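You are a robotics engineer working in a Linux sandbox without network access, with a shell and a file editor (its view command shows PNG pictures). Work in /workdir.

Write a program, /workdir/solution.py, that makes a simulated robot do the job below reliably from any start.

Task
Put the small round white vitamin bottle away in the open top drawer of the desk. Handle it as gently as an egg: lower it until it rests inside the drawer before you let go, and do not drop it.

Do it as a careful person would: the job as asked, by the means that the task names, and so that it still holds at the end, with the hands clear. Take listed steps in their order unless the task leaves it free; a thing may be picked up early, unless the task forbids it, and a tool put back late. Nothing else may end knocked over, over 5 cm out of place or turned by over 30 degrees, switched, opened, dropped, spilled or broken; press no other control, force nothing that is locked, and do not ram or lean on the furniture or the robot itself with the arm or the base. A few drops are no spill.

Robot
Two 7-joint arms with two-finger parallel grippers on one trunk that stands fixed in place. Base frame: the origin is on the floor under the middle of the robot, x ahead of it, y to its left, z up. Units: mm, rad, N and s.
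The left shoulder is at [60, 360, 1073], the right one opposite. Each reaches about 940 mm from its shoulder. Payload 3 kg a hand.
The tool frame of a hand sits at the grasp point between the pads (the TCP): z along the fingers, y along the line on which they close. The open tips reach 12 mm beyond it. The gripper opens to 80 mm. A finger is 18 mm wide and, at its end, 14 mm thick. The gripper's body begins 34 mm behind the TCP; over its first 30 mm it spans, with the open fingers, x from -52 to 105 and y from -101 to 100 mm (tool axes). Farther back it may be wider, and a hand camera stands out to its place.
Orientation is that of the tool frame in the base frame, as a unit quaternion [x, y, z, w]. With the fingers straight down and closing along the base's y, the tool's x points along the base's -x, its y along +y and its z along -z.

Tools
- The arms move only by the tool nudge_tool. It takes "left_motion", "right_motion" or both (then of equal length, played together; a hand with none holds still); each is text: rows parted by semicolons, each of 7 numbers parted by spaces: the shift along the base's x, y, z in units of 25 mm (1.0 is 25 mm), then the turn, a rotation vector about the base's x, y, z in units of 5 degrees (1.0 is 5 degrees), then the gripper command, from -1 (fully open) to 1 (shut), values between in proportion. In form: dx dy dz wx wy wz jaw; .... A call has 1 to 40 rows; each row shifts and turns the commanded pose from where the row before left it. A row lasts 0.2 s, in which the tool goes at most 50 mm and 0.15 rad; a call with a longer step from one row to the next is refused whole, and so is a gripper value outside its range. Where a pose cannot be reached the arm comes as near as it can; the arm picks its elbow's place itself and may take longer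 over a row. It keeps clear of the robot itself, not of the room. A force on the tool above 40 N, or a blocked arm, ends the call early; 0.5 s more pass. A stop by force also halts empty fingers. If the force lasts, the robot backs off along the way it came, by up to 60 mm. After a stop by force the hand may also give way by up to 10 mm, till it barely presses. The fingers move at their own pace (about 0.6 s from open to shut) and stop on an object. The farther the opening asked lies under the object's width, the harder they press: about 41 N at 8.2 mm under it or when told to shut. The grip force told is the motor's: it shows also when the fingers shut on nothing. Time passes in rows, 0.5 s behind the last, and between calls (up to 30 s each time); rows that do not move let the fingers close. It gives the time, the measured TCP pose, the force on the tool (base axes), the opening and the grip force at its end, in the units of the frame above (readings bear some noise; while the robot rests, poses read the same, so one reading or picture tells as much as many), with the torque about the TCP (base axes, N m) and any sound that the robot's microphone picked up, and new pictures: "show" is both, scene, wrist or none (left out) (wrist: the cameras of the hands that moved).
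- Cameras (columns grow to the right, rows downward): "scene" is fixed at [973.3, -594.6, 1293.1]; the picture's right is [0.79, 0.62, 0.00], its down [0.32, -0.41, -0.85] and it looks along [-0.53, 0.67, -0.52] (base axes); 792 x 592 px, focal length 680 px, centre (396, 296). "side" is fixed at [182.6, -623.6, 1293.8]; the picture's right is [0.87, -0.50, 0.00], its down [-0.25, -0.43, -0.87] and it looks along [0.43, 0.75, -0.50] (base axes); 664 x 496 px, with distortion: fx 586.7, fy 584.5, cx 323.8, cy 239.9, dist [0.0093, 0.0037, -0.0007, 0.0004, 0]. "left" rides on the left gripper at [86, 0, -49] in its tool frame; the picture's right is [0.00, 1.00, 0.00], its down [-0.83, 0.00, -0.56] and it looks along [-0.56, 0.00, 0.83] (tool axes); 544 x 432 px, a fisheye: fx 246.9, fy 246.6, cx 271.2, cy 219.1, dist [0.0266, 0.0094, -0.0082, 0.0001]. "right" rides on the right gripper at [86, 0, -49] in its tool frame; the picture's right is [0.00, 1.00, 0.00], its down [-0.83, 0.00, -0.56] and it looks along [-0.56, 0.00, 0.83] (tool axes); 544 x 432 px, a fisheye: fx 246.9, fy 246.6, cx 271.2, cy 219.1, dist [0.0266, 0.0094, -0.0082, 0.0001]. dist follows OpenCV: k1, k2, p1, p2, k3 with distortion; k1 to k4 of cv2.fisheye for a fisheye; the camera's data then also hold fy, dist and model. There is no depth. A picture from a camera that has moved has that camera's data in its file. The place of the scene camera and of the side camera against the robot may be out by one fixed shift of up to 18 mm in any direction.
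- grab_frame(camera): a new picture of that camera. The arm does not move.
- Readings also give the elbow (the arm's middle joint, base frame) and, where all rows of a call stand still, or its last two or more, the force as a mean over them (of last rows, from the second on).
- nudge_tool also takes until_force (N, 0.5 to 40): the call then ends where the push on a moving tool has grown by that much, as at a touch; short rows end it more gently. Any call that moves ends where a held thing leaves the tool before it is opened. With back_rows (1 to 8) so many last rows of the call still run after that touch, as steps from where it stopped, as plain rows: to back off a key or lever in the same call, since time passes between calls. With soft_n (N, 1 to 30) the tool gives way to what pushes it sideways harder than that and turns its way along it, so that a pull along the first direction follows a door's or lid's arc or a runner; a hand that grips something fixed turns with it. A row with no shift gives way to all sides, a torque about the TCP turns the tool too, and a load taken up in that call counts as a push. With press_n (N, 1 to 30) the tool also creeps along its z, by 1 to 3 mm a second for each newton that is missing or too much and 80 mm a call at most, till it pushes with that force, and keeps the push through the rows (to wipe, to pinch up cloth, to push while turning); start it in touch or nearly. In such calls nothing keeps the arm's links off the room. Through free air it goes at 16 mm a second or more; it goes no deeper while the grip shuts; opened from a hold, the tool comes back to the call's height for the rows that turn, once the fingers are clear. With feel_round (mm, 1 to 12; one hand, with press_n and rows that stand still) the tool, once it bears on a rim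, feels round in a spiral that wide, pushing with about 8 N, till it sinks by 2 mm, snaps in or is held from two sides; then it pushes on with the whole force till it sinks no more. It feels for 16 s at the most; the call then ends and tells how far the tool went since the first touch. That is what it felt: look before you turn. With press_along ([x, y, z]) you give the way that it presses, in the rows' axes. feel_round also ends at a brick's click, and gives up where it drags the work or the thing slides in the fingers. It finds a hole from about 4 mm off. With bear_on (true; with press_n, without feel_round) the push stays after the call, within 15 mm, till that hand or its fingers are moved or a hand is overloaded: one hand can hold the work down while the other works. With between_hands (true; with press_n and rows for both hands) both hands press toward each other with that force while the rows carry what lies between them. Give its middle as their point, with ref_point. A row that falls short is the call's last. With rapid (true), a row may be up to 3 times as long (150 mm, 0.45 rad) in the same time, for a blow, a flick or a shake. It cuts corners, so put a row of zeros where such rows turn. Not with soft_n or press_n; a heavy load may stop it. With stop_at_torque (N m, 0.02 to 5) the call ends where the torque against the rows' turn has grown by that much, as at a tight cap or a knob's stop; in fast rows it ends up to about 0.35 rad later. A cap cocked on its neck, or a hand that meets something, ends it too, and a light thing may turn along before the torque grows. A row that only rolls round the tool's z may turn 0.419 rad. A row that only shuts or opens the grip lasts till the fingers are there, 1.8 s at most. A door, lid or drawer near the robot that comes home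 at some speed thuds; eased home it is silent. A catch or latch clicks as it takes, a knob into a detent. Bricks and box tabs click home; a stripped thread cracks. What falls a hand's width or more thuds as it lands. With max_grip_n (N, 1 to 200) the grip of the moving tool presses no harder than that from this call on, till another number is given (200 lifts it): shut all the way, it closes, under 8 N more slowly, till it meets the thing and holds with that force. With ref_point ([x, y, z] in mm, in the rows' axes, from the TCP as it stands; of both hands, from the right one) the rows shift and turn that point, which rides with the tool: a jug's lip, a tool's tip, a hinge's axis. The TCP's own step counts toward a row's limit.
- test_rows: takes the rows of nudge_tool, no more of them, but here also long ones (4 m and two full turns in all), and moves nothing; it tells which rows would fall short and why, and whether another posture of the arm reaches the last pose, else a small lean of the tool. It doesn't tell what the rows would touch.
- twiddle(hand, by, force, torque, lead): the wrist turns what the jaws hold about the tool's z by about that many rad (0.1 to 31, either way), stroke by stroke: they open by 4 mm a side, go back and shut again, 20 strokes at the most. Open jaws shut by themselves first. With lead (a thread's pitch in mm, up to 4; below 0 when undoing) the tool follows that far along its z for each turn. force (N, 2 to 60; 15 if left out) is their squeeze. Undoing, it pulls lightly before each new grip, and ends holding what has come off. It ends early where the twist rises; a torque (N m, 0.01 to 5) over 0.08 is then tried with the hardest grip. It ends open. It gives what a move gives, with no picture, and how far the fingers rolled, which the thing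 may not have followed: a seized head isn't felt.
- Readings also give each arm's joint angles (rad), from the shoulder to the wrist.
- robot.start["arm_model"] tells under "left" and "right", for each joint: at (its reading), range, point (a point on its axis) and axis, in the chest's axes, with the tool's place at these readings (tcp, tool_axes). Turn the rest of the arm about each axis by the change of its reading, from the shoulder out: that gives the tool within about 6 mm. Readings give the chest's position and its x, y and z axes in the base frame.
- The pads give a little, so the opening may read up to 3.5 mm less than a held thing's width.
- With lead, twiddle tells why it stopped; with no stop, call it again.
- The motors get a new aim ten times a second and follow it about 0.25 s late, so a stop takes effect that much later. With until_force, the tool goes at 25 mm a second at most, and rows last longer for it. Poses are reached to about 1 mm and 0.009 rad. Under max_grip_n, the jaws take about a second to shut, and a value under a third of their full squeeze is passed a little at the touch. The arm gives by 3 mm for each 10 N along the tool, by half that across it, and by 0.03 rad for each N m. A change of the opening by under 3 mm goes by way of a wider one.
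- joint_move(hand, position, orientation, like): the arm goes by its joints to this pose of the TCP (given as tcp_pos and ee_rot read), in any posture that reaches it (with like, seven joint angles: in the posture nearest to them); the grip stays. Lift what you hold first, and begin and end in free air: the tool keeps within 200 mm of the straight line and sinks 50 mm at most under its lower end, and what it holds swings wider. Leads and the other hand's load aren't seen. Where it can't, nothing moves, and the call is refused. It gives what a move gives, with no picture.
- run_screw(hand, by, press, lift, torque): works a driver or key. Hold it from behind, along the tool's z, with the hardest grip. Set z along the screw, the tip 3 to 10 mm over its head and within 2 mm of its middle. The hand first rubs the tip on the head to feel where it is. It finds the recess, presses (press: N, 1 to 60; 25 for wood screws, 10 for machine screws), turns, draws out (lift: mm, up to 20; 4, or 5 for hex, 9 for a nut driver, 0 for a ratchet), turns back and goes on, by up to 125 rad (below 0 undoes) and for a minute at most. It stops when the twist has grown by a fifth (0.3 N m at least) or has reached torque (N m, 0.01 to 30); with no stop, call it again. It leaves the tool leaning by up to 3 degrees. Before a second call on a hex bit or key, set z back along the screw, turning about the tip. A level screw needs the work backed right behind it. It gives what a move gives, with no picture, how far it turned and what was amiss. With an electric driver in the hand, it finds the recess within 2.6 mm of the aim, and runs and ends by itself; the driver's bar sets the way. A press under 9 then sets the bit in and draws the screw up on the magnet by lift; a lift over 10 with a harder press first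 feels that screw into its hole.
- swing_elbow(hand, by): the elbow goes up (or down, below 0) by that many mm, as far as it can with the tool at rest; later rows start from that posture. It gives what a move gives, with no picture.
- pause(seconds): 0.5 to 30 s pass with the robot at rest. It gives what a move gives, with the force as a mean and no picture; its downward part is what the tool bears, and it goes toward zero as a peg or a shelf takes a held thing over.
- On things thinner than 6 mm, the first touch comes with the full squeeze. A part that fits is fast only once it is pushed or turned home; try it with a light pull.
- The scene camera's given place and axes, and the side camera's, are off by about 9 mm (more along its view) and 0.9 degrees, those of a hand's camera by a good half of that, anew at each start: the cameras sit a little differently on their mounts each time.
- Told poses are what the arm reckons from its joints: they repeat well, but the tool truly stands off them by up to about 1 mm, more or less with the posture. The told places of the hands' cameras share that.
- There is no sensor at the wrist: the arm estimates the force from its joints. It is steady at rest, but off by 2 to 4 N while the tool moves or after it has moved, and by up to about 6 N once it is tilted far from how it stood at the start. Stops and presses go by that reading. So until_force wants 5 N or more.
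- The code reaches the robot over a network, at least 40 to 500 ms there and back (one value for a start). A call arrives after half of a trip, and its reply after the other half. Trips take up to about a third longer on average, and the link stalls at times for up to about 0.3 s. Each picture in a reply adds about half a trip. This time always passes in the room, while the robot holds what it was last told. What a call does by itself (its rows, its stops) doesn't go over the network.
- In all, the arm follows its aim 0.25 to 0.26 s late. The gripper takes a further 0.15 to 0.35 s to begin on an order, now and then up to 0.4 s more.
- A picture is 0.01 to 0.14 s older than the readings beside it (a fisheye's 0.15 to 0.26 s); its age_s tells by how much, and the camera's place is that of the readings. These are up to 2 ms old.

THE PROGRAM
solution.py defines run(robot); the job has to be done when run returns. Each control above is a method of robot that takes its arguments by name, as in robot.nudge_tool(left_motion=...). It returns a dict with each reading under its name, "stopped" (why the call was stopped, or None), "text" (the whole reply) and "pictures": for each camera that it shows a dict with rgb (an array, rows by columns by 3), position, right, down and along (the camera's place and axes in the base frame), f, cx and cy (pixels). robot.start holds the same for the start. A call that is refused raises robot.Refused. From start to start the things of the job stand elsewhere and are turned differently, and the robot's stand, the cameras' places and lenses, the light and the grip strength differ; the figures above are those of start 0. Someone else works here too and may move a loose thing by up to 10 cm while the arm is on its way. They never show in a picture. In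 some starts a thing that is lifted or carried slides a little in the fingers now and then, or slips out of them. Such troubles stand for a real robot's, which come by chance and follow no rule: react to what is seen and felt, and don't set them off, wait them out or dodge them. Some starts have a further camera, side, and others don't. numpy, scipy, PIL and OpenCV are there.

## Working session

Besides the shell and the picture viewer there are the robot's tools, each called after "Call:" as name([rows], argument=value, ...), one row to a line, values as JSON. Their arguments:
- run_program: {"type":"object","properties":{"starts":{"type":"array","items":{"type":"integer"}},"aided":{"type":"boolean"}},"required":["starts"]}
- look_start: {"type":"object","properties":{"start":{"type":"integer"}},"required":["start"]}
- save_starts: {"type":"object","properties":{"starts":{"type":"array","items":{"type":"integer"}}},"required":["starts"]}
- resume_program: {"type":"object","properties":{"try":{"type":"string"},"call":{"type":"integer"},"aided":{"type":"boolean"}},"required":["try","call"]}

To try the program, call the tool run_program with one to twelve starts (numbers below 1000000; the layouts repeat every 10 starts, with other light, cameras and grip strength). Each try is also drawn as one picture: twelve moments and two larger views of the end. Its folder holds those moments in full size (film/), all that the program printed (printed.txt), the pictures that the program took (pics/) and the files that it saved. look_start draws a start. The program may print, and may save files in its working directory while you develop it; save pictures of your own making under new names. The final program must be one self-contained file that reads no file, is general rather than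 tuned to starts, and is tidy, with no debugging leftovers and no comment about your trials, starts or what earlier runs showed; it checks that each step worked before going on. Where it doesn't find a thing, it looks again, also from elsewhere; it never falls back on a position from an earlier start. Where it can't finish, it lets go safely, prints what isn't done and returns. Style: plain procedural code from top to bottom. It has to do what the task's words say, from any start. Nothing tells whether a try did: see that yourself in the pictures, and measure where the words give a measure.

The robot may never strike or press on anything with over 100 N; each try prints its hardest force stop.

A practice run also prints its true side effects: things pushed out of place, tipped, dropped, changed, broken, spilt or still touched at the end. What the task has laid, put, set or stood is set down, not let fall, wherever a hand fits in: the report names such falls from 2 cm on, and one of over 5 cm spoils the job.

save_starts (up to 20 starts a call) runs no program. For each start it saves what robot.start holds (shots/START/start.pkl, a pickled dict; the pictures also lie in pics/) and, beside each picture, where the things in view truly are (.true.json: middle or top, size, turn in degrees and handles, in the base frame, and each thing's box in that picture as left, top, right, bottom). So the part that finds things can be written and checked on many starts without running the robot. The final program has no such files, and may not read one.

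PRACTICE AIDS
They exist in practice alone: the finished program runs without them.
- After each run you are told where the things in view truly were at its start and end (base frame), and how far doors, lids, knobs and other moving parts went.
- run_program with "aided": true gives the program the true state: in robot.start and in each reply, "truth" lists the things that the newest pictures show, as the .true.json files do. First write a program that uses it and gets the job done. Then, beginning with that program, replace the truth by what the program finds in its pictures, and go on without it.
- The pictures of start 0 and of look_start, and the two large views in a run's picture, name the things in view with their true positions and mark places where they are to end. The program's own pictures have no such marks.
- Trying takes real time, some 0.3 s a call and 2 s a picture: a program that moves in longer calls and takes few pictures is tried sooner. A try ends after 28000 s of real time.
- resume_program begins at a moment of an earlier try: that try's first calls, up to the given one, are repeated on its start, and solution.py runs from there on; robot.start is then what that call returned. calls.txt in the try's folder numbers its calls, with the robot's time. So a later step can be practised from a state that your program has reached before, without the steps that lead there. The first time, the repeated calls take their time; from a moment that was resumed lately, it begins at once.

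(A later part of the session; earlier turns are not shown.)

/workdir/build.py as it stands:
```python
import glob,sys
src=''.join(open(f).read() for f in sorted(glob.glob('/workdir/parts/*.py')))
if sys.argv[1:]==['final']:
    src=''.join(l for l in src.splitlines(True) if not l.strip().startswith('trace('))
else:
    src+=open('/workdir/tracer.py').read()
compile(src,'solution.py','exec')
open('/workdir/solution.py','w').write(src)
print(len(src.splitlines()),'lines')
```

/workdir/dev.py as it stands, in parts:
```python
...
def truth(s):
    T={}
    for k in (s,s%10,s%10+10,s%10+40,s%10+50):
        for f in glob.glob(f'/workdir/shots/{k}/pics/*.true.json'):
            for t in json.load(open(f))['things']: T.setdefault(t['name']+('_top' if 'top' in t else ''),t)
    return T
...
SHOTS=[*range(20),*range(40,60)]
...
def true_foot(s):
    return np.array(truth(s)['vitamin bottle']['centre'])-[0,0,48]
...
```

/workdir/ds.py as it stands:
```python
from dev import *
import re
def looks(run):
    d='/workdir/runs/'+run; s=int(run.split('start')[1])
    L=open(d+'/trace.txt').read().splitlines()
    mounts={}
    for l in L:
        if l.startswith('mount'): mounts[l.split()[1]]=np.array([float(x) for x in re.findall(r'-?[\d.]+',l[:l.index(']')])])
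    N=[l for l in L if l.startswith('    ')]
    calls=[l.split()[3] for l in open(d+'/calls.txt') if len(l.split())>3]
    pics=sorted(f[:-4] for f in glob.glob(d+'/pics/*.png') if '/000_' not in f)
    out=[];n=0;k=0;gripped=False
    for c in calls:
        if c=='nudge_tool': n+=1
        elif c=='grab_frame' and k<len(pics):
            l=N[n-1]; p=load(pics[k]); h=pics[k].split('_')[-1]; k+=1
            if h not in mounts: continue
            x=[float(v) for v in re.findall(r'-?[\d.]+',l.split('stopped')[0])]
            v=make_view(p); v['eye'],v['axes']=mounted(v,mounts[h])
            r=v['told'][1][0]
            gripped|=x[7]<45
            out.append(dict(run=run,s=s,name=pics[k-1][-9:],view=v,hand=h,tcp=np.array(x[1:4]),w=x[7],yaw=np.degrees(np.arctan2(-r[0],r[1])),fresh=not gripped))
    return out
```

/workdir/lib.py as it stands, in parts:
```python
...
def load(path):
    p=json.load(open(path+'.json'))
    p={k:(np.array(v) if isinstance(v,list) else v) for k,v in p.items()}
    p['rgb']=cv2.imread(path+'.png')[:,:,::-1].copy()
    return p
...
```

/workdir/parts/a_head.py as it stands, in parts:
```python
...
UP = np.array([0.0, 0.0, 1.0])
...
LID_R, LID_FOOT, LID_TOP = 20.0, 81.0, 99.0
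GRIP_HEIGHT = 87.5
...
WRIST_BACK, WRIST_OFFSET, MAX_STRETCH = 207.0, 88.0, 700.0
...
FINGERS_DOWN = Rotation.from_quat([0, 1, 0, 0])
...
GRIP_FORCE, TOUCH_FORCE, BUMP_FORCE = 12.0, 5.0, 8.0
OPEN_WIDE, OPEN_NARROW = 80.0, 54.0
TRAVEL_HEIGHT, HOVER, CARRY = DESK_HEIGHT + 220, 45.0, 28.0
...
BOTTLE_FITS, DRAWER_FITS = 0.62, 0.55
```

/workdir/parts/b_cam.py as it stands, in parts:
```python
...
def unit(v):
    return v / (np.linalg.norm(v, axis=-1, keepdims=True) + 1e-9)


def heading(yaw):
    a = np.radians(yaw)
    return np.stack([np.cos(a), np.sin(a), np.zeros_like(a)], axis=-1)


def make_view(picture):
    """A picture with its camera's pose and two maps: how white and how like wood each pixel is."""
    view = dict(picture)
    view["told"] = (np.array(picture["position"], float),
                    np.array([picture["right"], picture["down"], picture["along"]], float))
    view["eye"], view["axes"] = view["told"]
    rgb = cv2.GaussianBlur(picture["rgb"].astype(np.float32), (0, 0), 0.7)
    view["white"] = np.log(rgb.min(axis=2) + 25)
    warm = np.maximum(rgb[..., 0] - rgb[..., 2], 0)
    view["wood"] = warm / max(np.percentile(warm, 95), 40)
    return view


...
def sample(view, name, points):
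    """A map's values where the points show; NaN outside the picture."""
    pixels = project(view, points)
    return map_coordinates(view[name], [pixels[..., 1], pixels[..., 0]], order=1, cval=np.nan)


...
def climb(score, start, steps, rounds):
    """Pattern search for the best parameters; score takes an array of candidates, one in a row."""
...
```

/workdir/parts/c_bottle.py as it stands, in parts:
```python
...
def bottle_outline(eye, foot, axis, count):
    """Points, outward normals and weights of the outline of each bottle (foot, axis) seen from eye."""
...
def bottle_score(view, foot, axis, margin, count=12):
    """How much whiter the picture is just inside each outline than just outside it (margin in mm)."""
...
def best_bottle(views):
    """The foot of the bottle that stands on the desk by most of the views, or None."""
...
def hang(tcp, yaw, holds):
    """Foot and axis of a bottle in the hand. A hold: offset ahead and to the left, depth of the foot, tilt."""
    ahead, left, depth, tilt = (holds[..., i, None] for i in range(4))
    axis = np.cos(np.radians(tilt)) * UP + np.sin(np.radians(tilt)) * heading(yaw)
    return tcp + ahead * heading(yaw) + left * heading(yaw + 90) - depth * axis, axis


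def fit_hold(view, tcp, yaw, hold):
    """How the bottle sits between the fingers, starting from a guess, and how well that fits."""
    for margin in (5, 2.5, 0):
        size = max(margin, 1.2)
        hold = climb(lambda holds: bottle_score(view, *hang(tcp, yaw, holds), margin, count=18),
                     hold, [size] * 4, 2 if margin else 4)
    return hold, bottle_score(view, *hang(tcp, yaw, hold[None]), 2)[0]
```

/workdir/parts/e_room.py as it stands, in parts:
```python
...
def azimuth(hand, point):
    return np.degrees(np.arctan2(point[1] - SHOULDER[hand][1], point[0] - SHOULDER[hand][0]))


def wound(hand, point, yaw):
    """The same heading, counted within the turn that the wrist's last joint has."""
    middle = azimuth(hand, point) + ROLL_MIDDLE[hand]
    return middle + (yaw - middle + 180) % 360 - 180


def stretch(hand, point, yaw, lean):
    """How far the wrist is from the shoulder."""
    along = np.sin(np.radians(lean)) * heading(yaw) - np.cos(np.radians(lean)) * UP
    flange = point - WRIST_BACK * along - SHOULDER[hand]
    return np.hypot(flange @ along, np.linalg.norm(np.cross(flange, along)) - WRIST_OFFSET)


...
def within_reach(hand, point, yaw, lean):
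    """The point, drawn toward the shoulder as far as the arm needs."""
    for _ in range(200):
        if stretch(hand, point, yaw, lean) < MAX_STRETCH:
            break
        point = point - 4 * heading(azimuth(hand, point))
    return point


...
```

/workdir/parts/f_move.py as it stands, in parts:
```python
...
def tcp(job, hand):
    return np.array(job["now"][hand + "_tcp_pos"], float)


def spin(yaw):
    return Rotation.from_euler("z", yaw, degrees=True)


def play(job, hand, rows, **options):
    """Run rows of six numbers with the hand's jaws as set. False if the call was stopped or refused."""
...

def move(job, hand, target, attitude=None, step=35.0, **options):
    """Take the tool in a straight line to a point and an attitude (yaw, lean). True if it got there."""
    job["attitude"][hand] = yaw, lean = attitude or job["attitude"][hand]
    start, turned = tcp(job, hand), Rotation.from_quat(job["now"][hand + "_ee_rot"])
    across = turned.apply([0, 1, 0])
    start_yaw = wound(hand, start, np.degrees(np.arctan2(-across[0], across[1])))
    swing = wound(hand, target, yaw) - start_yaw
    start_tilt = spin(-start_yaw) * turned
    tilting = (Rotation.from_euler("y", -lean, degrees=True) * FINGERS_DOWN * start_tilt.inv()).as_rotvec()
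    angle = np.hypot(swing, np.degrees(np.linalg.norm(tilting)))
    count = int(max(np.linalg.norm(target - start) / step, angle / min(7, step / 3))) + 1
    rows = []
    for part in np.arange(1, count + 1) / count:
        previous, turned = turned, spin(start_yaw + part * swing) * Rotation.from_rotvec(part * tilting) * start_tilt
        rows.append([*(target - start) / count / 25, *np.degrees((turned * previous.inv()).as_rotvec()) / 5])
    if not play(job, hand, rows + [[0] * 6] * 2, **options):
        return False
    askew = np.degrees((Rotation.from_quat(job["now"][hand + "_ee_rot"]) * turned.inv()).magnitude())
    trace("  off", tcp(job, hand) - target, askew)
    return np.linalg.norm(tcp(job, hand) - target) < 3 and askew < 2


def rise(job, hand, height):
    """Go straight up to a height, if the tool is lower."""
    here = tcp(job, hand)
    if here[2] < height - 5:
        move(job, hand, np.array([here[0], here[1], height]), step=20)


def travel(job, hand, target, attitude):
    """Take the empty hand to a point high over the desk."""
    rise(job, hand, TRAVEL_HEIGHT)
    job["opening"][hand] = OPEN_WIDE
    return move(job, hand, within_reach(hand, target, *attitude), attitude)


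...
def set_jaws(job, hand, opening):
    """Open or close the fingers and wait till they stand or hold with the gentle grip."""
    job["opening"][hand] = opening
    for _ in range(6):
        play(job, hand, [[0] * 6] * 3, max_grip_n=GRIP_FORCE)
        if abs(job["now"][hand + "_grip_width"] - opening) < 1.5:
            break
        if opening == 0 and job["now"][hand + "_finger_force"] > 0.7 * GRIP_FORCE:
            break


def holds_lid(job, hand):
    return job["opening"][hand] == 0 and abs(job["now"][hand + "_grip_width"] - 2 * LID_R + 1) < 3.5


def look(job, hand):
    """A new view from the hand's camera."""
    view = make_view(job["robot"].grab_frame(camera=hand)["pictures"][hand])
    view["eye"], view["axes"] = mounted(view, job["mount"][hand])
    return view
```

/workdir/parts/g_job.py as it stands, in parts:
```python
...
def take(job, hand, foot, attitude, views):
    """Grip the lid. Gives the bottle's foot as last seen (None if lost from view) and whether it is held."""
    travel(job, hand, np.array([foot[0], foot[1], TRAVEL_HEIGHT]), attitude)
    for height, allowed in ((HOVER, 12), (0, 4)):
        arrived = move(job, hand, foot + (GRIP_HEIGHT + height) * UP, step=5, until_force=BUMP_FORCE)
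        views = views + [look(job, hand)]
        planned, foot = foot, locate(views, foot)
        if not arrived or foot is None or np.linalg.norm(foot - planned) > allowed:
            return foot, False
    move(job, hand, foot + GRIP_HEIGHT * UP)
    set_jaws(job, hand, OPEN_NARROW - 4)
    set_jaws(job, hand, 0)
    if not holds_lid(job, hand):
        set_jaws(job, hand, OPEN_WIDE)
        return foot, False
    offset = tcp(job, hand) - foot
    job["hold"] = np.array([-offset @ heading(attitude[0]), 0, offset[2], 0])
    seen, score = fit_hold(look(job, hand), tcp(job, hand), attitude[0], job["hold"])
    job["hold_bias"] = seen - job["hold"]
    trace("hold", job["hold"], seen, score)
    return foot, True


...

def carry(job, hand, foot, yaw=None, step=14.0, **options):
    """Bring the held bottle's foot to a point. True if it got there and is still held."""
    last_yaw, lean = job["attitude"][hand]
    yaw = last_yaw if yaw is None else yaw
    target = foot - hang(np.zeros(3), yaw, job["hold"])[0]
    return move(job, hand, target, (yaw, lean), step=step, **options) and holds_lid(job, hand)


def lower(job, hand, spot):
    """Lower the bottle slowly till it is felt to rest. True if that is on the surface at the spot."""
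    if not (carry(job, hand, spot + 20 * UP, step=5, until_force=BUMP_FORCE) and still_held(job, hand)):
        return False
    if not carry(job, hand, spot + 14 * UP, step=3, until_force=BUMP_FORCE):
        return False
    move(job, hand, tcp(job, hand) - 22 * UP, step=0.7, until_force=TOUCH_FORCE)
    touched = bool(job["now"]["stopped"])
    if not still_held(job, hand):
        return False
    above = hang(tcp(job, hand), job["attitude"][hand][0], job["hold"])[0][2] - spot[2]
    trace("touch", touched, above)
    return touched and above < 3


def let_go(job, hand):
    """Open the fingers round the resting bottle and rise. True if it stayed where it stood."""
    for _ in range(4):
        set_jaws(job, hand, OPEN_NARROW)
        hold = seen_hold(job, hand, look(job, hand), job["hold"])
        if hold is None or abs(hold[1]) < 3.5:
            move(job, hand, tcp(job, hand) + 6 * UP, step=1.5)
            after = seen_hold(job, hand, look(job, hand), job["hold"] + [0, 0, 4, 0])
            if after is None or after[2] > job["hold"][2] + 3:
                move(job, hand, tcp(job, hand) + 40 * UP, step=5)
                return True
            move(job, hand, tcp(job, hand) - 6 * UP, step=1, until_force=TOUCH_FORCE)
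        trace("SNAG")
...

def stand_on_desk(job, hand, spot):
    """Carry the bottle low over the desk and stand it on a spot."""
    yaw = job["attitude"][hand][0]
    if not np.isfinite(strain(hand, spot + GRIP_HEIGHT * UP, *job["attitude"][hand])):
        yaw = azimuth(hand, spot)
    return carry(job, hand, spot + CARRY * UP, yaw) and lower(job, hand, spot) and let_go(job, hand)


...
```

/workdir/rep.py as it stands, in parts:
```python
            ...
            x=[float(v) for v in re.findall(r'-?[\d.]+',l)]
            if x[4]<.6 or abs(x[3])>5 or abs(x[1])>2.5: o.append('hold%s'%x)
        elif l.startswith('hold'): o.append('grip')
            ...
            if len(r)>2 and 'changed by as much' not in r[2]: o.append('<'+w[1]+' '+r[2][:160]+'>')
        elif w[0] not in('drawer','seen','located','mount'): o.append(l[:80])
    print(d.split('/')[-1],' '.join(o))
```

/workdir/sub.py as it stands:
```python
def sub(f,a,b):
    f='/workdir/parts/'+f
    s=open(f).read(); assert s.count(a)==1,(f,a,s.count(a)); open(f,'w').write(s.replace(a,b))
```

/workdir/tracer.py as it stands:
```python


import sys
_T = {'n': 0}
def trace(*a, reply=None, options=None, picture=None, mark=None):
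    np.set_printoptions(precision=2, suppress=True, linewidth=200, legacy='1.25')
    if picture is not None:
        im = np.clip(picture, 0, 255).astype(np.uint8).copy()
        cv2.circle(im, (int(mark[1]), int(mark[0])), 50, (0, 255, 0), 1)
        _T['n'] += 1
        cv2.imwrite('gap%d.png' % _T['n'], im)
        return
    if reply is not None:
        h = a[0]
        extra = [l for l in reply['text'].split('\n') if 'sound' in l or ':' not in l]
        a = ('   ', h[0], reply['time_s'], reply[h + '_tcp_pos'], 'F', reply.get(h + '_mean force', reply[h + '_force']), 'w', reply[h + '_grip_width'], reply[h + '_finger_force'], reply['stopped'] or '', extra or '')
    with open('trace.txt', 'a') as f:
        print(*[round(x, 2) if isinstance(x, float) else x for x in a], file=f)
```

```bash
cd /workdir && cat > t13.py <<'EOF'
import dev
from ds import *
stand,held=pickle.load(open('ds.pkl','rb'))
def setmap(v,c=10,al=.6,sc=1.7):
    rgb=cv2.GaussianBlur(v['rgb'].astype(np.float32),(0,0),0.7)
    v['white']=sc*(np.log(rgb.min(2)+c)-al*np.log(rgb.max(2)+c))
    v['log']=np.log(rgb+c)
    for i in range(3): v['c%d'%i]=np.ascontiguousarray(v['log'][...,i])
for l in held: setmap(l['view'])
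def sc_signed(view,foot,axis,margin): return bottle_score(view,foot,axis,margin,18)
def sc_edge(view,foot,axis,margin,soft=.3):
    points,normals,weights=bottle_outline(view['eye'],foot,axis,18)
    margin=np.maximum(margin,1.2*np.linalg.norm(points-view['eye'],axis=-1,keepdims=True)/view['f'])
    d=np.stack([sample(view,'c%d'%i,points-margin*normals)-sample(view,'c%d'%i,points+margin*normals) for i in range(3)],-1)
    m=np.sqrt(d.mean(-1)**2+4*(d[...,0]-d[...,2])**2)
    return (np.tanh(np.nan_to_num(m)/soft)*weights).sum(1)/weights.sum(1)
grid=np.array([[0,0,d,a] for d in np.arange(-6,15,1.) for a in np.arange(-10,10.1,1)])
for nm,F in(('signed',sc_signed),('edge',sc_edge)):
    S=[];E=[];G=[];t=time.time()
    for l in held:
        f=lambda hs,m=0: F(l['view'],*hang(l['tcp'],l['yaw'],hs),m)
        if l['ref'] is l:
            h=np.array([0,0,l['tcp'][2]-740,0]); h=climb(lambda x:f(x,2),h,[1,1,0,0],2); l['hold']=climb(lambda x:f(x,1),h,[.5,.5,0,0],2); print(l['run'],l['hold'],f(l['hold'][None],1)); continue
        h0=l['ref']['hold']; c=h0+grid; h=c[np.argmax(f(c,1))]; h=climb(lambda x:f(x,1),h,[0,0,.5,.5],3)
        q=f(np.array([h,h0,h0+[0,0,3,0],h0+[0,0,6,0],h0+[0,0,0,3]]),1)
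        S.append(q[0]-q[1]);G.append(q[0]-q[2:]);E.append(abs(hang(0,0,h)[0]-hang(0,0,h0)[0]))
        if E[-1].max()>2 and l['tcp'][2]>700: print('   ',l['run'],l['name'],l['tcp'][2],h-h0,q)
    print(nm,'gain',np.percentile(S,[50,90,100]),'true gain',np.percentile(G,[0,10,50],axis=0).T.ravel(),'err',np.percentile(E,[50,90,100],axis=0)[:,[0,2]].T.ravel(),(time.time()-t)/len(S))
EOF
python t13.py
```

```text
010_start100 [-2.5  0.  87.1  0. ] [0.83]
    010_start100 031_right 852.1 [ 0.   0.   1.5 -1.5] [0.87 0.81 0.53 0.5  0.64]
010_start101 [-0.5  1.5 88.4  0. ] [0.71]
    010_start101 /023_left 856.5 [ 0.    0.   -2.25  0.38] [0.96 0.64 0.51 0.48 0.41]
    010_start101 /027_left 848.4 [ 0.    0.   -2.38  1.25] [0.87 0.56 0.44 0.4  0.38]
    010_start101 /031_left 828.3 [ 0.    0.   -2.25  1.12] [0.89 0.57 0.37 0.32 0.27]
010_start101 [ 1.25  1.25 87.6   0.  ] [0.86]
    010_start101 /055_left 855.3 [ 0.  0. -1.  2.] [0.85 0.76 0.68 0.68 0.63]
    010_start101 /058_left 856.0 [ 0.    0.   -1.5   2.62] [0.69 0.53 0.33 0.37 0.42]
    010_start101 /060_left 853.9 [ 0.    0.   -2.12  3.38] [0.75 0.38 0.43 0.43 0.44]
    010_start101 /063_left 794.0 [ 0.   0.  -3.   3.5] [0.9  0.46 0.45 0.46 0.54]
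    010_start101 /075_left 794.2 [ 0.    0.   -2.5   3.38] [0.77 0.53 0.41 0.42 0.5 ]
    010_start101 /086_left 794.3 [ 0.    0.   -2.25  2.5 ] [0.8  0.58 0.45 0.4  0.49]
011_start102 [ 0.5  0.  88.   0. ] [0.78]
011_start104 [ 0.25 -0.5  87.6   0.  ] [0.89]
    011_start104 /026_left 855.7 [ 0.    0.   -1.12  1.62] [0.69 0.62 0.41 0.42 0.48]
    011_start104 /028_left 855.7 [ 0.    0.   -1.12  2.25] [0.8  0.68 0.49 0.51 0.64]
    011_start104 /031_left 794.2 [ 0.    0.   -1.5   2.12] [0.85 0.65 0.48 0.49 0.54]
011_start105 [ 0.   -0.75 87.9   0.  ] [0.9]
011_start106 [-0.25  0.25 87.6   0.  ] [0.9]
011_start107 [ 1.   1.  86.7  0. ] [0.92]
    011_start107 /026_left 855.4 [0.   0.   0.5  1.38] [0.46 0.42 0.35 0.35 0.37]
    011_start107 /028_left 846.5 [0.  0.  0.  2.5] [0.53 0.45 0.4  0.42 0.52]
    011_start107 /031_left 793.4 [ 0.    0.   -0.25  2.38] [0.66 0.53 0.46 0.47 0.63]
011_start107 [  0.    0.  -88.2   0. ] [0.]
011_start107 [  0.   0. -90.   0.] [0.]
011_start107 [  0.   0. -91.   0.] [0.]
011_start108 [ 1.5  -1.75 86.9   0.  ] [0.85]
    011_start108 /023_left 855.2 [ 0.    0.   -1.75  2.  ] [0.87 0.75 0.62 0.62 0.52]
    011_start108 /027_left 847.3 [ 0.    0.   -1.88  2.12] [0.86 0.66 0.64 0.66 0.48]
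    011_start108 /031_left 827.3 [ 0.    0.   -1.62  2.5 ] [0.87 0.71 0.64 0.68 0.56]
011_start110 [-0.25  1.5  87.6   0.  ] [0.88]
011_start111 [-0.25  0.75 88.    0.  ] [0.74]
    011_start111 /023_left 856.2 [ 0.    0.   -2.    1.12] [0.98 0.75 0.56 0.52 0.53]
    011_start111 /027_left 848.2 [ 0.    0.   -2.    1.25] [0.96 0.76 0.56 0.49 0.54]
011_start111 [ 0.   1.  87.2  0. ] [0.75]
    011_start111 /058_left 855.3 [ 0.   0.  -2.5  3. ] [0.86 0.31 0.28 0.4  0.44]
    011_start111 /060_left 854.8 [ 0.   0.  -2.5  3. ] [0.71 0.32 0.41 0.46 0.4 ]
    011_start111 /063_left 796.3 [ 0.    0.   -2.62  3.12] [0.97 0.35 0.45 0.49 0.57]
signed gain [0.09 0.33 0.62] true gain [0.11 0.22 0.32 0.11 0.25 0.37 0.01 0.18 0.29] err [1.71 4.23 5.16 1.45 2.48 3.36] 0.02359528665418749
010_start100 [-2.5  0.  87.1  0. ] [0.9]
    010_start100 028_right 855.5 [ 0.    0.    1.38 -1.88] [0.82 0.73 0.6  0.57 0.6 ]
    010_start100 031_right 852.1 [ 0.    0.    1.62 -1.5 ] [0.92 0.86 0.65 0.62 0.73]
    010_start100 046_right 793.5 [ 0.    0.    1.62 -1.5 ] [0.88 0.78 0.64 0.6  0.65]
    010_start100 070_right 795.0 [ 0.    0.    2.   -1.38] [0.88 0.71 0.67 0.61 0.62]
010_start101 [-0.5   1.25 88.4   0.  ] [0.91]
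    010_start101 /023_left 856.5 [ 0.    0.   -2.5   0.75] [0.98 0.88 0.68 0.61 0.74]
    010_start101 /027_left 848.4 [ 0.    0.   -2.25  1.25] [0.92 0.83 0.64 0.56 0.71]
    010_start101 /031_left 828.3 [ 0.    0.   -2.25  1.25] [0.95 0.85 0.67 0.62 0.76]
010_start101 [ 1.25  1.25 87.6   0.  ] [0.92]
    010_start101 /055_left 855.3 [ 0.    0.   -1.88  2.25] [0.96 0.87 0.74 0.73 0.7 ]
    010_start101 /058_left 856.0 [ 0.    0.   -1.38  2.5 ] [0.81 0.65 0.54 0.55 0.62]
    010_start101 /060_left 853.9 [ 0.    0.   -2.12  3.25] [0.85 0.59 0.56 0.58 0.69]
    010_start101 /063_left 794.0 [ 0.   0.  -3.   3.5] [0.92 0.58 0.58 0.61 0.64]
    010_start101 /075_left 794.2 [ 0.    0.   -2.38  3.12] [0.83 0.63 0.55 0.58 0.61]
    010_start101 /086_left 794.3 [ 0.    0.   -2.    2.25] [0.85 0.69 0.59 0.56 0.6 ]
011_start102 [ 0.75  0.   88.    0.  ] [0.91]
011_start104 [ 0.   -0.25 87.6   0.  ] [0.98]
    011_start104 /026_left 855.7 [ 0.   0.  -1.   1.5] [0.92 0.85 0.69 0.67 0.72]
    011_start104 /028_left 855.7 [ 0.    0.   -1.    1.88] [0.92 0.85 0.68 0.68 0.77]
    011_start104 /031_left 794.2 [ 0.    0.   -1.5   1.88] [0.95 0.81 0.67 0.64 0.68]
011_start105 [ 0.   -0.75 87.9   0.  ] [0.97]
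011_start106 [-0.25  0.5  87.6   0.  ] [0.92]
011_start107 [ 0.75  1.   86.7   0.  ] [0.97]
    011_start107 /026_left 855.4 [0.   0.   0.5  1.38] [0.65 0.6  0.56 0.57 0.58]
    011_start107 /028_left 846.5 [0.   0.   0.38 1.88] [0.65 0.59 0.58 0.58 0.62]
    011_start107 /031_left 793.4 [0.   0.   0.   1.75] [0.72 0.66 0.6  0.62 0.69]
011_start107 [  0.    0.  -88.2   0. ] [0.]
011_start107 [  0.   0. -90.   0.] [0.]
011_start107 [  0.   0. -91.   0.] [0.]
011_start108 [ 0.75 -1.5  86.9   0.  ] [0.97]
    011_start108 /023_left 855.2 [ 0.    0.   -1.88  1.62] [0.97 0.85 0.73 0.66 0.71]
    011_start108 /027_left 847.3 [ 0.    0.   -1.88  1.62] [0.97 0.78 0.73 0.7  0.7 ]
    011_start108 /031_left 827.3 [ 0.    0.   -1.62  1.88] [0.97 0.85 0.75 0.75 0.79]
011_start110 [-0.5   1.25 87.6   0.  ] [0.92]
011_start111 [-0.25  0.75 88.    0.  ] [0.86]
    011_start111 /023_left 856.2 [ 0.    0.   -2.    1.12] [0.99 0.85 0.64 0.61 0.7 ]
    011_start111 /027_left 848.2 [ 0.    0.   -2.    1.12] [0.98 0.86 0.66 0.61 0.73]
    011_start111 /031_left 828.2 [ 0.    0.   -2.25  1.  ] [0.97 0.85 0.7  0.67 0.77]
011_start111 [ 0.25  1.   87.2   0.  ] [0.79]
    011_start111 /055_left 855.0 [ 0.   0.  -2.   1.5] [0.94 0.77 0.75 0.66 0.63]
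    011_start111 /058_left 855.3 [ 0.    0.   -1.75  3.  ] [0.96 0.53 0.56 0.63 0.74]
    011_start111 /060_left 854.8 [ 0.    0.   -3.62  3.75] [0.88 0.6  0.6  0.65 0.61]
    011_start111 /063_left 796.3 [ 0.    0.   -2.5   3.38] [0.99 0.49 0.6  0.65 0.73]
edge gain [0.08 0.19 0.5 ] true gain [0.07 0.18 0.23 0.06 0.22 0.28 0.03 0.11 0.19] err [1.88 4.45 5.47 1.51 2.4  3.8 ] 0.04420351672482181
```

```bash
cd /workdir && python - <<'EOF'
from sub import sub
sub('b_cam.py','''    view["white"] = np.log(rgb.min(axis=2) + 25)
''','''    view["white"] = 1.7 * np.log(rgb.min(axis=2) + 10) - np.log(rgb.max(axis=2) + 10)
''')
s=open('parts/c_bottle.py').read()
s=s[:s.index('def fit_hold')]+'''def best_hold(view, tcp, yaw, hold, spans):
    """The hold that fits the view best within spans of a guess, and its fit."""
    def score(holds):
        return bottle_score(view, *hang(tcp, yaw, holds), 1, count=18)
    holds = hold + np.array(list(itertools.product(*[range(-span, span + 1) for span in spans])))
    best = climb(score, holds[np.argmax(score(holds))], 0.5 * np.sign(spans), 2)
    return best, score(best[None])[0]
'''
open('parts/c_bottle.py','w').write(s)
sub('e_room.py','''    for _ in range(200):
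        if stretch(hand, point, yaw, lean) < MAX_STRETCH:
            break
        point = point - 4 * heading(azimuth(hand, point))
''','''    for _ in range(6):
        point = point - max(stretch(hand, point, yaw, lean) - MAX_STRETCH - 7, 0) * heading(azimuth(hand, point))
''')
s=open('parts/f_move.py').read()
a=s.index('def move(');b=s.index('def rise(')
s=s[:a]+'''def move(job, hand, target, attitude=None, step=30.0, **options):
    """Take the tool to a point and an attitude, as straight as its reach allows. True if it got there."""
    job["attitude"][hand] = yaw, lean = attitude or job["attitude"][hand]
    start, turned = tcp(job, hand), Rotation.from_quat(job["now"][hand + "_ee_rot"])
    across, along = turned.apply([[0, 1, 0], [0, 0, 1]])
    start_yaw = wound(hand, start, np.degrees(np.arctan2(-across[0], across[1])))
    start_lean = np.degrees(np.arcsin(along @ heading(start_yaw)))
    swing = np.array([wound(hand, target, yaw) - start_yaw, lean - start_lean])
    count = int(max(np.linalg.norm(target - start) / step, np.linalg.norm(swing) / min(6, step / 3))) + 1
    rows, place = [], start
    for part in np.arange(1, count + 1) / count:
        row_yaw, row_lean = [start_yaw, start_lean] + part * swing
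        last_place, place = place, within_reach(hand, start + part * (target - start), row_yaw, row_lean)
        last_turned, turned = turned, Rotation.from_euler("ZY", [row_yaw, -row_lean], degrees=True) * FINGERS_DOWN
        rows.append([*(place - last_place) / 25, *np.degrees((turned * last_turned.inv()).as_rotvec()) / 5])
    if not play(job, hand, rows + [[0] * 6] * 2, **options):
        return False
    askew = np.degrees((Rotation.from_quat(job["now"][hand + "_ee_rot"]) * turned.inv()).magnitude())
    trace("  off", tcp(job, hand) - place, askew)
    return np.linalg.norm(tcp(job, hand) - target) < 4 and askew < 2


'''+s[b:]
s=s.replace('''def spin(yaw):
    return Rotation.from_euler("z", yaw, degrees=True)


''','').replace("return move(job, hand, within_reach(hand, target, *attitude), attitude)","return move(job, hand, target, attitude)")
s=s.replace('''    view = make_view(job["robot"].grab_frame(camera=hand)["pictures"][hand])
''','''    reply = job["robot"].grab_frame(camera=hand)
    trace(hand, truth=reply, job=job)
    view = make_view(reply["pictures"][hand])
''')
open('parts/f_move.py','w').write(s)
s=open('parts/g_job.py').read()
a=s.index('    offset = tcp(job, hand) - foot');b=s.index('def carry(')
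s=s[:a]+'''    view, here, yaw = look(job, hand), tcp(job, hand), attitude[0]
    job["hold"] = np.array([(foot - here) @ heading(yaw), 0, here[2] - foot[2], 0])
    seen, _ = best_hold(view, here, yaw, job["hold"], (4, 4, 0, 0))
    seen, score = best_hold(view, here, yaw, seen, (0, 0, 3, 3))
    job["hold_bias"] = seen - job["hold"]
    trace("hold", job["hold"], seen, score)
    return foot, True


def still_held(job, hand, view=None):
    """Check the grip, and note how far the bottle has slid or swung in it."""
    if not holds_lid(job, hand):
        return False
    view, here, yaw = view or look(job, hand), tcp(job, hand), job["attitude"][hand][0]
    before = job["hold"] + job["hold_bias"]
    seen, score = best_hold(view, here, yaw, before, (0, 0, 12, 12))
    unchanged = best_hold(view, here, yaw, before, (0, 0, 0, 0))[1]
    trace("in hand", seen - job["hold_bias"], score, unchanged)
    if score > max(unchanged + 0.15, BOTTLE_FITS):
        job["hold"] = seen - job["hold_bias"]
    return True


def sticks_to_pad(job, hand):
    """Whether the lid has gone along with one of the opened fingers."""
    view, here, yaw = look(job, hand), tcp(job, hand), job["attitude"][hand][0]
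    gap = job["now"][hand + "_grip_width"] / 2 - LID_R
    fits = [best_hold(view, here, yaw, job["hold"] + job["hold_bias"] + [0, side * gap, 0, 0], (0, 2, 2, 2))[1]
            for side in (0, -1, 1)]
    trace("pads", np.array(fits))
    return max(fits[1:]) > fits[0]


'''+s[b:]
a=s.index('def lower(');b=s.index('def stand_on_desk(')
s=s[:a]+'''def lower(job, hand, spot):
    """Lower the bottle slowly till it is felt to rest. True if that is on the surface at the spot."""
    if not carry(job, hand, spot + 16 * UP, step=5, until_force=BUMP_FORCE):
        return False
    trace(hand, truth=job["robot"].grab_frame(camera=hand), job=job)
    move(job, hand, tcp(job, hand) - 23 * UP, step=0.7, until_force=TOUCH_FORCE)
    trace(hand, truth=job["robot"].grab_frame(camera=hand), job=job)
    above = hang(tcp(job, hand), job["attitude"][hand][0], job["hold"])[0][2] - spot[2]
    trace("touch", bool(job["now"]["stopped"]), above)
    return bool(job["now"]["stopped"]) and holds_lid(job, hand) and above < 3


def let_go(job, hand):
    """Open the fingers round the resting bottle and rise. True if it came free of them."""
    for _ in range(4):
        set_jaws(job, hand, OPEN_NARROW)
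        if not sticks_to_pad(job, hand):
            move(job, hand, tcp(job, hand) + HOVER * UP, step=5)
            return True
        trace("SNAG")
        move(job, hand, tcp(job, hand) - max(job["hold"][2] - GRIP_HEIGHT + 1, 1) * UP, step=0.7, until_force=10)
        set_jaws(job, hand, 0)
        still_held(job, hand)
    return False


'''+s[b:]
open('parts/g_job.py','w').write(s)
s=open('tracer.py').read()
s=s.replace("picture=None, mark=None):","picture=None, mark=None, truth=None, job=None):").replace("    if reply is not None:","""    if truth is not None:
        T = {t['name']: t for t in truth.get('truth') or []}
        if 'vitamin bottle' not in T or 'lid' not in T: return
        h = a[0]; b = np.array(T['vitamin bottle']['centre']); ax = unit(np.array(T['lid']['centre']) - b); yaw = job['attitude'][h][0]
        f = b - 48 * ax - tcp(job, h)
        a = ('TRUE', b, 'rel', np.array([f @ heading(yaw), f @ heading(yaw + 90), -f[2], np.degrees(np.arcsin(ax @ heading(yaw)))]), T['vitamin bottle'].get('tilt'))
    if reply is not None:""")
open('tracer.py','w').write(s)
EOF
python build.py; cat > t5.py <<'EOF'
from dev import *
o=[]
for s in SHOTS:
    V=[make_view(p) for p in start(s)['pictures'].values()]
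    f=best_bottle(V); g=best_bottle([make_view(start(s)['pictures']['left'])])
    o.append((s,*[-1 if x is None else round(np.linalg.norm(x-true_foot(s))) for x in (f,g)]))
print(o)
EOF
python t5.py; python -c "
import json;print(json.load(open('shots/0/pics/000_left.true.json'))['things'][0])"
```

```text
827 lines
[(0, 8, 8), (1, 8, 7), (2, 4, 4), (3, 18, 6), (4, 16, 7), (5, 18, 5), (6, 18, 8), (7, 2, 1), (8, 8, 8), (9, 22, 9), (10, 10, 10), (11, 15, 9), (12, 7, 7), (13, 20, 3), (14, 4, 4), (15, 18, 8), (16, 14, 12), (17, 3, 3), (18, 4, 3), (19, 3, 10), (40, 6, 8), (41, 16, 8), (42, 9, 6), (43, 7, 2), (44, 8, 4), (45, 6, 4), (46, 2, 5), (47, 4, 5), (48, 22, 3), (49, 4, 5), (50, 27, 8), (51, 3, 3), (52, 4, 4), (53, 34, 7), (54, 12, 2), (55, 5, 4), (56, 4, 14), (57, 11, 9), (58, 2, 2), (59, 9, 11)]
{'name': 'vitamin bottle', 'centre': [620.0, 141.0, 788.0], 'size': [50.0, 50.0, 96.0], 'yaw': -164.0, 'tilt': 0, 'foot_top_z': [740.0, 836.0], 'box': [211, 176, 245, 215]}
```

Call:
run_program(starts=[103,107,108,109,111], aided=true)

```text
start 103: the program ran to its end; ended at 84 s after 35 calls; force stops 0; side effects: none; picture: runs/012_start103/film.png
truly, at the start (base frame, mm): vitamin bottle middle [825.0, 52.0, 788.0], turned 6.0 degrees; top desk drawer top [520.0, -236.0, 567.0], turned -90.0 degrees; top desk drawer middle [491.0, -236.0, 609.0], slid to 280.0 (shut 0.0, open 290.0)
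truly, at the end (base frame, mm): vitamin bottle middle [440.0, -245.0, 615.0], turned 28.0 degrees; top desk drawer top [520.0, -236.0, 567.0], turned -90.0 degrees; lid middle [440.0, -245.0, 657.0], turned 28.0 degrees; top desk drawer middle [491.0, -236.0, 609.0], slid to 280.0 (shut 0.0, open 290.0); eraser middle [480.0, -242.0, 573.0], turned -91.0 degrees; usb stick middle [405.0, -236.0, 571.0], turned -95.0 degrees; highlighter middle [555.0, -236.0, 576.0], turned -87.0 degrees; usb stick middle [630.0, -242.0, 571.0], turned -83.0 degrees
truly, parts that move: top desk drawer slides from 0 (shut) to 290 (open) mm: 280 at the start, 280 to 280 on the way, 280 at the end; low c synth key slides from 0 (shut) to 6 (open) mm: -0 at the start, -0 to -0 on the way, -0 at the end; low d synth key slides from 0 (shut) to 6 (open) mm: -0 at the start, -0 to -0 on the way, -0 at the end; laptop control key slides from 0 (shut) to 1 (open) mm: -0 at the start, -0 to -0 on the way, -0 at the end; earbud case lid turns from 0 (shut) to 105 (open) degrees: -0 at the start, -0 to -0 on the way, -0 at the end; low e synth key slides from 0 (shut) to 6 (open) mm: -0 at the start, -0 to -0 on the way, -0 at the end; low c sharp synth key slides from 0 (shut) to 6 (open) mm: -0 at the start, -0 to -0 on the way, -0 at the end; low d sharp synth key slides from 0 (shut) to 6 (open) mm: -0 at the start, -0 to -0 on the way, -0 at the end
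The bottle stands in the drawer.

start 107: the program ran to its end; ended at 73 s after 35 calls; force stops 0; side effects: none; picture: runs/012_start107/film.png
truly, at the start (base frame, mm): vitamin bottle middle [541.0, 275.0, 788.0], turned -113.0 degrees; top desk drawer top [676.0, -82.0, 567.0], turned -45.0 degrees; lid middle [541.0, 275.0, 830.0], turned -113.0 degrees; drinking straw middle [559.0, 543.0, 844.0], turned -47.0 degrees; plastic cup middle [576.0, 538.0, 820.0], turned -45.0 degrees; ballpoint pen middle [564.0, 445.0, 746.0], turned 14.0 degrees; felt marker middle [548.0, 470.0, 746.0], turned -66.0 degrees; spare keycap middle [614.0, 438.0, 745.0], turned -10.0 degrees; marker cap middle [598.0, 492.0, 747.0], turned -66.0 degrees; short pen middle [504.0, 511.0, 743.0], turned 73.0 degrees; earbud case lid middle [473.0, 534.0, 751.0], turned to -0.0 degrees (shut 0.0, open 105.0); empty earbud case middle [473.0, 534.0, 744.0], turned -15.0 degrees; memory stick middle [522.0, 585.0, 745.0], turned 155.0 degrees; laptop cable plug middle [820.0, 581.0, 918.0], turned -28.0 degrees; laptop control key middle [861.0, 566.0, 932.0], slid to -0.0 (shut 0.0, open 1.0)
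truly, at the end (base frame, mm): vitamin bottle middle [621.0, -140.0, 615.0], turned 122.0 degrees; top desk drawer top [676.0, -82.0, 567.0], turned -45.0 degrees; lid middle [621.0, -140.0, 657.0], turned 122.0 degrees; top desk drawer middle [656.0, -102.0, 609.0], slid to 280.0 (shut 0.0, open 290.0); eraser middle [652.0, -115.0, 573.0], turned -46.0 degrees; usb stick middle [595.0, -163.0, 571.0], turned -50.0 degrees; highlighter middle [701.0, -57.0, 576.0], turned -42.0 degrees; usb stick middle [758.0, -8.0, 571.0], turned -38.0 degrees
truly, parts that move: earbud case lid turns from 0 (shut) to 105 (open) degrees: -0 at the start, -0 to -0 on the way, -0 at the end; laptop control key slides from 0 (shut) to 1 (open) mm: -0 at the start, -0 to -0 on the way, -0 at the end; low c synth key slides from 0 (shut) to 6 (open) mm: -0 at the start, -0 to -0 on the way, -0 at the end; low d synth key slides from 0 (shut) to 6 (open) mm: -0 at the start, -0 to -0 on the way, -0 at the end; top desk drawer slides from 0 (shut) to 290 (open) mm: 280 at the start, 280 to 280 on the way, 280 at the end; low a synth key slides from 0 (shut) to 6 (open) mm: -0 at the start, -0 to -0 on the way, -0 at the end; low g synth key slides from 0 (shut) to 6 (open) mm: -0 at the start, -0 to -0 on the way, -0 at the end; middle d synth key slides from 0 (shut) to 6 (open) mm: -0 at the start, -0 to -0 on the way, -0 at the end
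The bottle stands in the drawer.

start 108: the program ran to its end; ended at 214 s after 78 calls; force stops 0; side effects: vitamins/cap is still touched; picture: runs/012_start108/film.png
truly, at the start (base frame, mm): vitamin bottle middle [571.0, 342.0, 788.0], turned 105.0 degrees; top desk drawer top [782.0, -46.0, 567.0], turned -45.0 degrees; lid middle [571.0, 342.0, 830.0], turned 105.0 degrees; drinking straw middle [665.0, 579.0, 844.0], turned -47.0 degrees
truly, at the end (base frame, mm): vitamin bottle middle [729.0, -85.0, 818.0], turned 94.0 degrees; top desk drawer top [782.0, -46.0, 567.0], turned -45.0 degrees; lid middle [729.0, -85.0, 860.0], turned 94.0 degrees; top desk drawer middle [762.0, -67.0, 609.0], slid to 280.0 (shut 0.0, open 290.0); eraser middle [758.0, -79.0, 573.0], turned -46.0 degrees; usb stick middle [701.0, -128.0, 571.0], turned -50.0 degrees; highlighter middle [807.0, -22.0, 576.0], turned -42.0 degrees; usb stick middle [864.0, 27.0, 571.0], turned -38.0 degrees; drinking straw middle [665.0, 579.0, 844.0], turned -47.0 degrees; earbud case lid middle [579.0, 569.0, 751.0], turned to -0.0 degrees (shut 0.0, open 105.0); empty earbud case middle [579.0, 569.0, 744.0], turned -15.0 degrees; plastic cup middle [682.0, 574.0, 820.0], turned -45.0 degrees; short pen middle [610.0, 547.0, 743.0], turned 73.0 degrees; felt marker middle [654.0, 505.0, 746.0], turned -66.0 degrees; ballpoint pen middle [670.0, 481.0, 746.0], turned 14.0 degrees
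truly, parts that move: earbud case lid turns from 0 (shut) to 105 (open) degrees: -0 at the start, -0 to -0 on the way, -0 at the end; low c synth key slides from 0 (shut) to 6 (open) mm: -0 at the start, -0 to -0 on the way, -0 at the end; low d synth key slides from 0 (shut) to 6 (open) mm: -0 at the start, -0 to -0 on the way, -0 at the end; top desk drawer slides from 0 (shut) to 290 (open) mm: 280 at the start, 280 to 280 on the way, 280 at the end; low e synth key slides from 0 (shut) to 6 (open) mm: -0 at the start, -0 to -0 on the way, -0 at the end; low a synth key slides from 0 (shut) to 6 (open) mm: -0 at the start, -0 to -0 on the way, -0 at the end; low g synth key slides from 0 (shut) to 6 (open) mm: -0 at the start, -0 to -0 on the way, -0 at the end; middle d synth key slides from 0 (shut) to 6 (open) mm: -0 at the start, -0 to -0 on the way, -0 at the end
Not done: the bottle is still held.

start 109: the program ran to its end; ended at 86 s after 35 calls; force stops 0; side effects: none; picture: runs/012_start109/film.png
truly, at the start (base frame, mm): vitamin bottle middle [848.0, 334.0, 788.0], turned 53.0 degrees; top desk drawer top [747.0, -11.0, 567.0], turned -45.0 degrees; drinking straw middle [630.0, 614.0, 844.0], turned -47.0 degrees; ballpoint pen middle [635.0, 516.0, 746.0], turned 14.0 degrees; felt marker middle [619.0, 541.0, 746.0], turned -66.0 degrees; plastic cup middle [647.0, 609.0, 820.0], turned -45.0 degrees; lid middle [848.0, 334.0, 830.0], turned 53.0 degrees; spare keycap middle [684.0, 509.0, 745.0], turned -10.0 degrees; short pen middle [575.0, 582.0, 743.0], turned 73.0 degrees; earbud case lid middle [544.0, 605.0, 751.0], turned to -0.0 degrees (shut 0.0, open 105.0); empty earbud case middle [544.0, 605.0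, 744.0], turned -15.0 degrees; marker cap middle [669.0, 563.0, 747.0], turned -66.0 degrees
truly, at the end (base frame, mm): vitamin bottle middle [693.0, -67.0, 615.0], turned 26.0 degrees; top desk drawer top [747.0, -11.0, 567.0], turned -45.0 degrees; lid middle [693.0, -67.0, 657.0], turned 26.0 degrees; top desk drawer middle [726.0, -31.0, 609.0], slid to 280.0 (shut 0.0, open 290.0); eraser middle [723.0, -44.0, 573.0], turned -46.0 degrees; usb stick middle [665.0, -92.0, 571.0], turned -50.0 degrees; highlighter middle [771.0, 14.0, 576.0], turned -42.0 degrees; usb stick middle [829.0, 63.0, 571.0], turned -38.0 degrees
truly, parts that move: earbud case lid turns from 0 (shut) to 105 (open) degrees: -0 at the start, -0 to -0 on the way, -0 at the end; low c synth key slides from 0 (shut) to 6 (open) mm: -0 at the start, -0 to -0 on the way, -0 at the end; low d synth key slides from 0 (shut) to 6 (open) mm: -0 at the start, -0 to -0 on the way, -0 at the end; low e synth key slides from 0 (shut) to 6 (open) mm: -0 at the start, -0 to -0 on the way, -0 at the end; low c sharp synth key slides from 0 (shut) to 6 (open) mm: -0 at the start, -0 to -0 on the way, -0 at the end; low f synth key slides from 0 (shut) to 6 (open) mm: -0 at the start, -0 to -0 on the way, -0 at the end; low d sharp synth key slides from 0 (shut) to 6 (open) mm: -0 at the start, -0 to -0 on the way, -0 at the end; low g synth key slides from 0 (shut) to 6 (open) mm: -0 at the start, -0 to -0 on the way, -0 at the end
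The bottle stands in the drawer.

start 111: the program ran to its end; ended at 122 s after 57 calls; force stops 0; side effects: none; picture: runs/012_start111/film.png
truly, at the start (base frame, mm): vitamin bottle middle [861.0, 85.0, 788.0], turned -58.0 degrees; top desk drawer top [570.0, -186.0, 567.0], turned -90.0 degrees; lid middle [861.0, 85.0, 830.0], turned -58.0 degrees; ballpoint pen middle [864.0, 266.0, 746.0], turned -31.0 degrees; spare keycap middle [894.0, 225.0, 745.0], turned -55.0 degrees; felt marker middle [870.0, 294.0, 746.0], turned -111.0 degrees
truly, at the end (base frame, mm): vitamin bottle middle [490.0, -195.0, 615.0], turned 144.0 degrees; top desk drawer top [570.0, -186.0, 567.0], turned -90.0 degrees; lid middle [490.0, -195.0, 657.0], turned 144.0 degrees; top desk drawer middle [541.0, -186.0, 609.0], slid to 280.0 (shut 0.0, open 290.0); eraser middle [530.0, -192.0, 573.0], turned -91.0 degrees; usb stick middle [455.0, -186.0, 571.0], turned -95.0 degrees; highlighter middle [605.0, -186.0, 576.0], turned -87.0 degrees; usb stick middle [680.0, -192.0, 571.0], turned -83.0 degrees
truly, parts that move: low c synth key slides from 0 (shut) to 6 (open) mm: -0 at the start, -0 to -0 on the way, -0 at the end; low d synth key slides from 0 (shut) to 6 (open) mm: -0 at the start, -0 to -0 on the way, -0 at the end; earbud case lid turns from 0 (shut) to 105 (open) degrees: -0 at the start, -0 to -0 on the way, -0 at the end; laptop control key slides from 0 (shut) to 1 (open) mm: -0 at the start, -0 to -0 on the way, -0 at the end; low e synth key slides from 0 (shut) to 6 (open) mm: -0 at the start, -0 to -0 on the way, -0 at the end; low c sharp synth key slides from 0 (shut) to 6 (open) mm: -0 at the start, -0 to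 -0 on the way, -0 at the end; low d sharp synth key slides from 0 (shut) to 6 (open) mm: -0 at the start, -0 to -0 on the way, -0 at the end; low f synth key slides from 0 (shut) to 6 (open) mm: -0 at the start, -0 to -0 on the way, -0 at the end
The bottle stands in the drawer.
```

```bash
cd /workdir && sed -i "s/if x\[4\]<.6 or/if x[4]<.5 or/; s/'located','mount')/'located','mount','TRUE')/" rep.py && python rep.py 012; for s in 107 111; do grep -E '^(hold|in hand|TRUE|touch|spot|pads)' runs/012_start$s/trace.txt | sed -n '/^hold/,$p' | tail -22 | cut -c1-110; echo; done
```

```text
012_start103 P:l,-202,-10,T lv741.5 P:l,-201,-15,T grip room24.9 u84.0 v-9 T0.1 pads [0.95 0.26 0.18] fin0.95
012_start107 P:l,-10,0,T lv741.31 P:l,-9,0,T grip room24.9 u88.5 v-3 T-0.1 pads [0.71 0.2  0.09] fin0.93
012_start108 P:l,-2,0,F lv741.12 P:l,-2,0,F grip T0.0 pads [0.9  0.21 0.56] again P:r,-134,-15,T lv740.56 P:r,-134,-15,T grip off[25.8, 40.26, 1.8, 1.21]
012_start109 P:l,-112,-15,T lv740.94 P:l,-131,-15,T grip room25.0 u90.0 v-2 T0.4 pads [0.84 0.18 0.13] fin0.94
012_start111 P:l,-18,20,F lv740.94 P:l,-18,20,F grip T-0.2 pads [0.93 0.92 0.37] again P:l,-21,0,T grip room25.1 u88.0 v-9 T-1.03 pads [0.66 0.24 0.24] fin0.91
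hold [ 0.32  0.   87.7   0.  ] [ 1.57  0.5  86.2   1.75] 0.93
TRUE [540. 276. 816.] rel [-1.07 -0.39 87.59  1.31] 1
in hand [ 0.32  0.   87.7   1.  ] 0.94 0.93
TRUE [715.   9. 816.] rel [-0.66 -1.38 87.19  0.96] 0
in hand [ 0.32  0.   88.2   1.25] 0.58 0.49
TRUE [ 595. -153.  816.] rel [ 0.64 -0.35 87.3   0.  ] 0
in hand [ 0.32  0.   87.7   2.25] 0.74 0.6
TRUE [ 595. -153.  755.] rel [ 1.93 -1.06 87.59 -0.95] 0
in hand [ 0.32  0.   87.95  2.  ] 0.77 0.61
spot [ 624.04 -137.64  567.  ] 24.892385 (88.49999999999999, -2.999999999999986, array(0.))
TRUE [ 621. -140.  631.] rel [ 0.99 -0.42 87.1   0.  ] 0
TRUE [ 622. -140.  615.] rel [-0.93 -0.65 87.79  0.94] 0
touch True -0.1
TRUE [ 621. -140.  615.] rel [ 0.57 -0.56 87.8   0.  ] 0
pads [0.71 0.2  0.09]
TRUE [ 621. -140.  615.] rel [  0.36  -1.06 263.     0.  ] 0

TRUE [747.  88. 788.] rel [ 0.06 -0.19 86.8   0.  ] 0
pads [0.93 0.92 0.37]
TRUE [747.  88. 788.] rel [ 60.75  -1.39 240.4    0.  ] 0
TRUE [747.  88. 788.] rel [ -1.1   -0.76 131.3    0.  ] 0
TRUE [747.  88. 788.] rel [-1.12 -0.44 87.7   0.  ] 0
TRUE [747.  88. 788.] rel [-0.82 -0.65 87.5   0.  ] 0
hold [-0.34  0.   87.5   0.  ] [ 1.16  0.75 85.75  2.25] 0.98
TRUE [747.  89. 816.] rel [-0.8  -0.42 87.3   0.  ] 1
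in hand [-0.34  0.   87.    0.25] 0.83 0.83
TRUE [ 664. -155.  816.] rel [-0.8   0.11 87.2   0.  ] 1
in hand [-0.34  0.   87.75  1.25] 0.71 0.62
TRUE [ 463. -188.  816.] rel [-1.1  -0.19 87.5   0.  ] 1
in hand [-0.34  0.   88.5   2.25] 0.78 0.45
TRUE [ 461. -188.  756.] rel [-2.32 -0.28 87.69  1.33] 1
in hand [-0.34  0.   87.5   2.25] 0.88 0.85
spot [ 493.46 -195.38  567.  ] 25.076773 (88.00000000000004, -9.000000000000012, array(0.))
TRUE [ 490. -195.  631.] rel [-0.61 -1.61 87.89  0.01] 1
TRUE [ 490. -196.  615.] rel [ 0.81 -0.21 87.39 -1.33] 1
touch True -1.03
TRUE [ 490. -195.  615.] rel [-0.9  -0.19 87.6   0.  ] 0
pads [0.66 0.24 0.24]
TRUE [ 490. -195.  615.] rel [ -0.4  -0.2 262.4   0. ] 0
```

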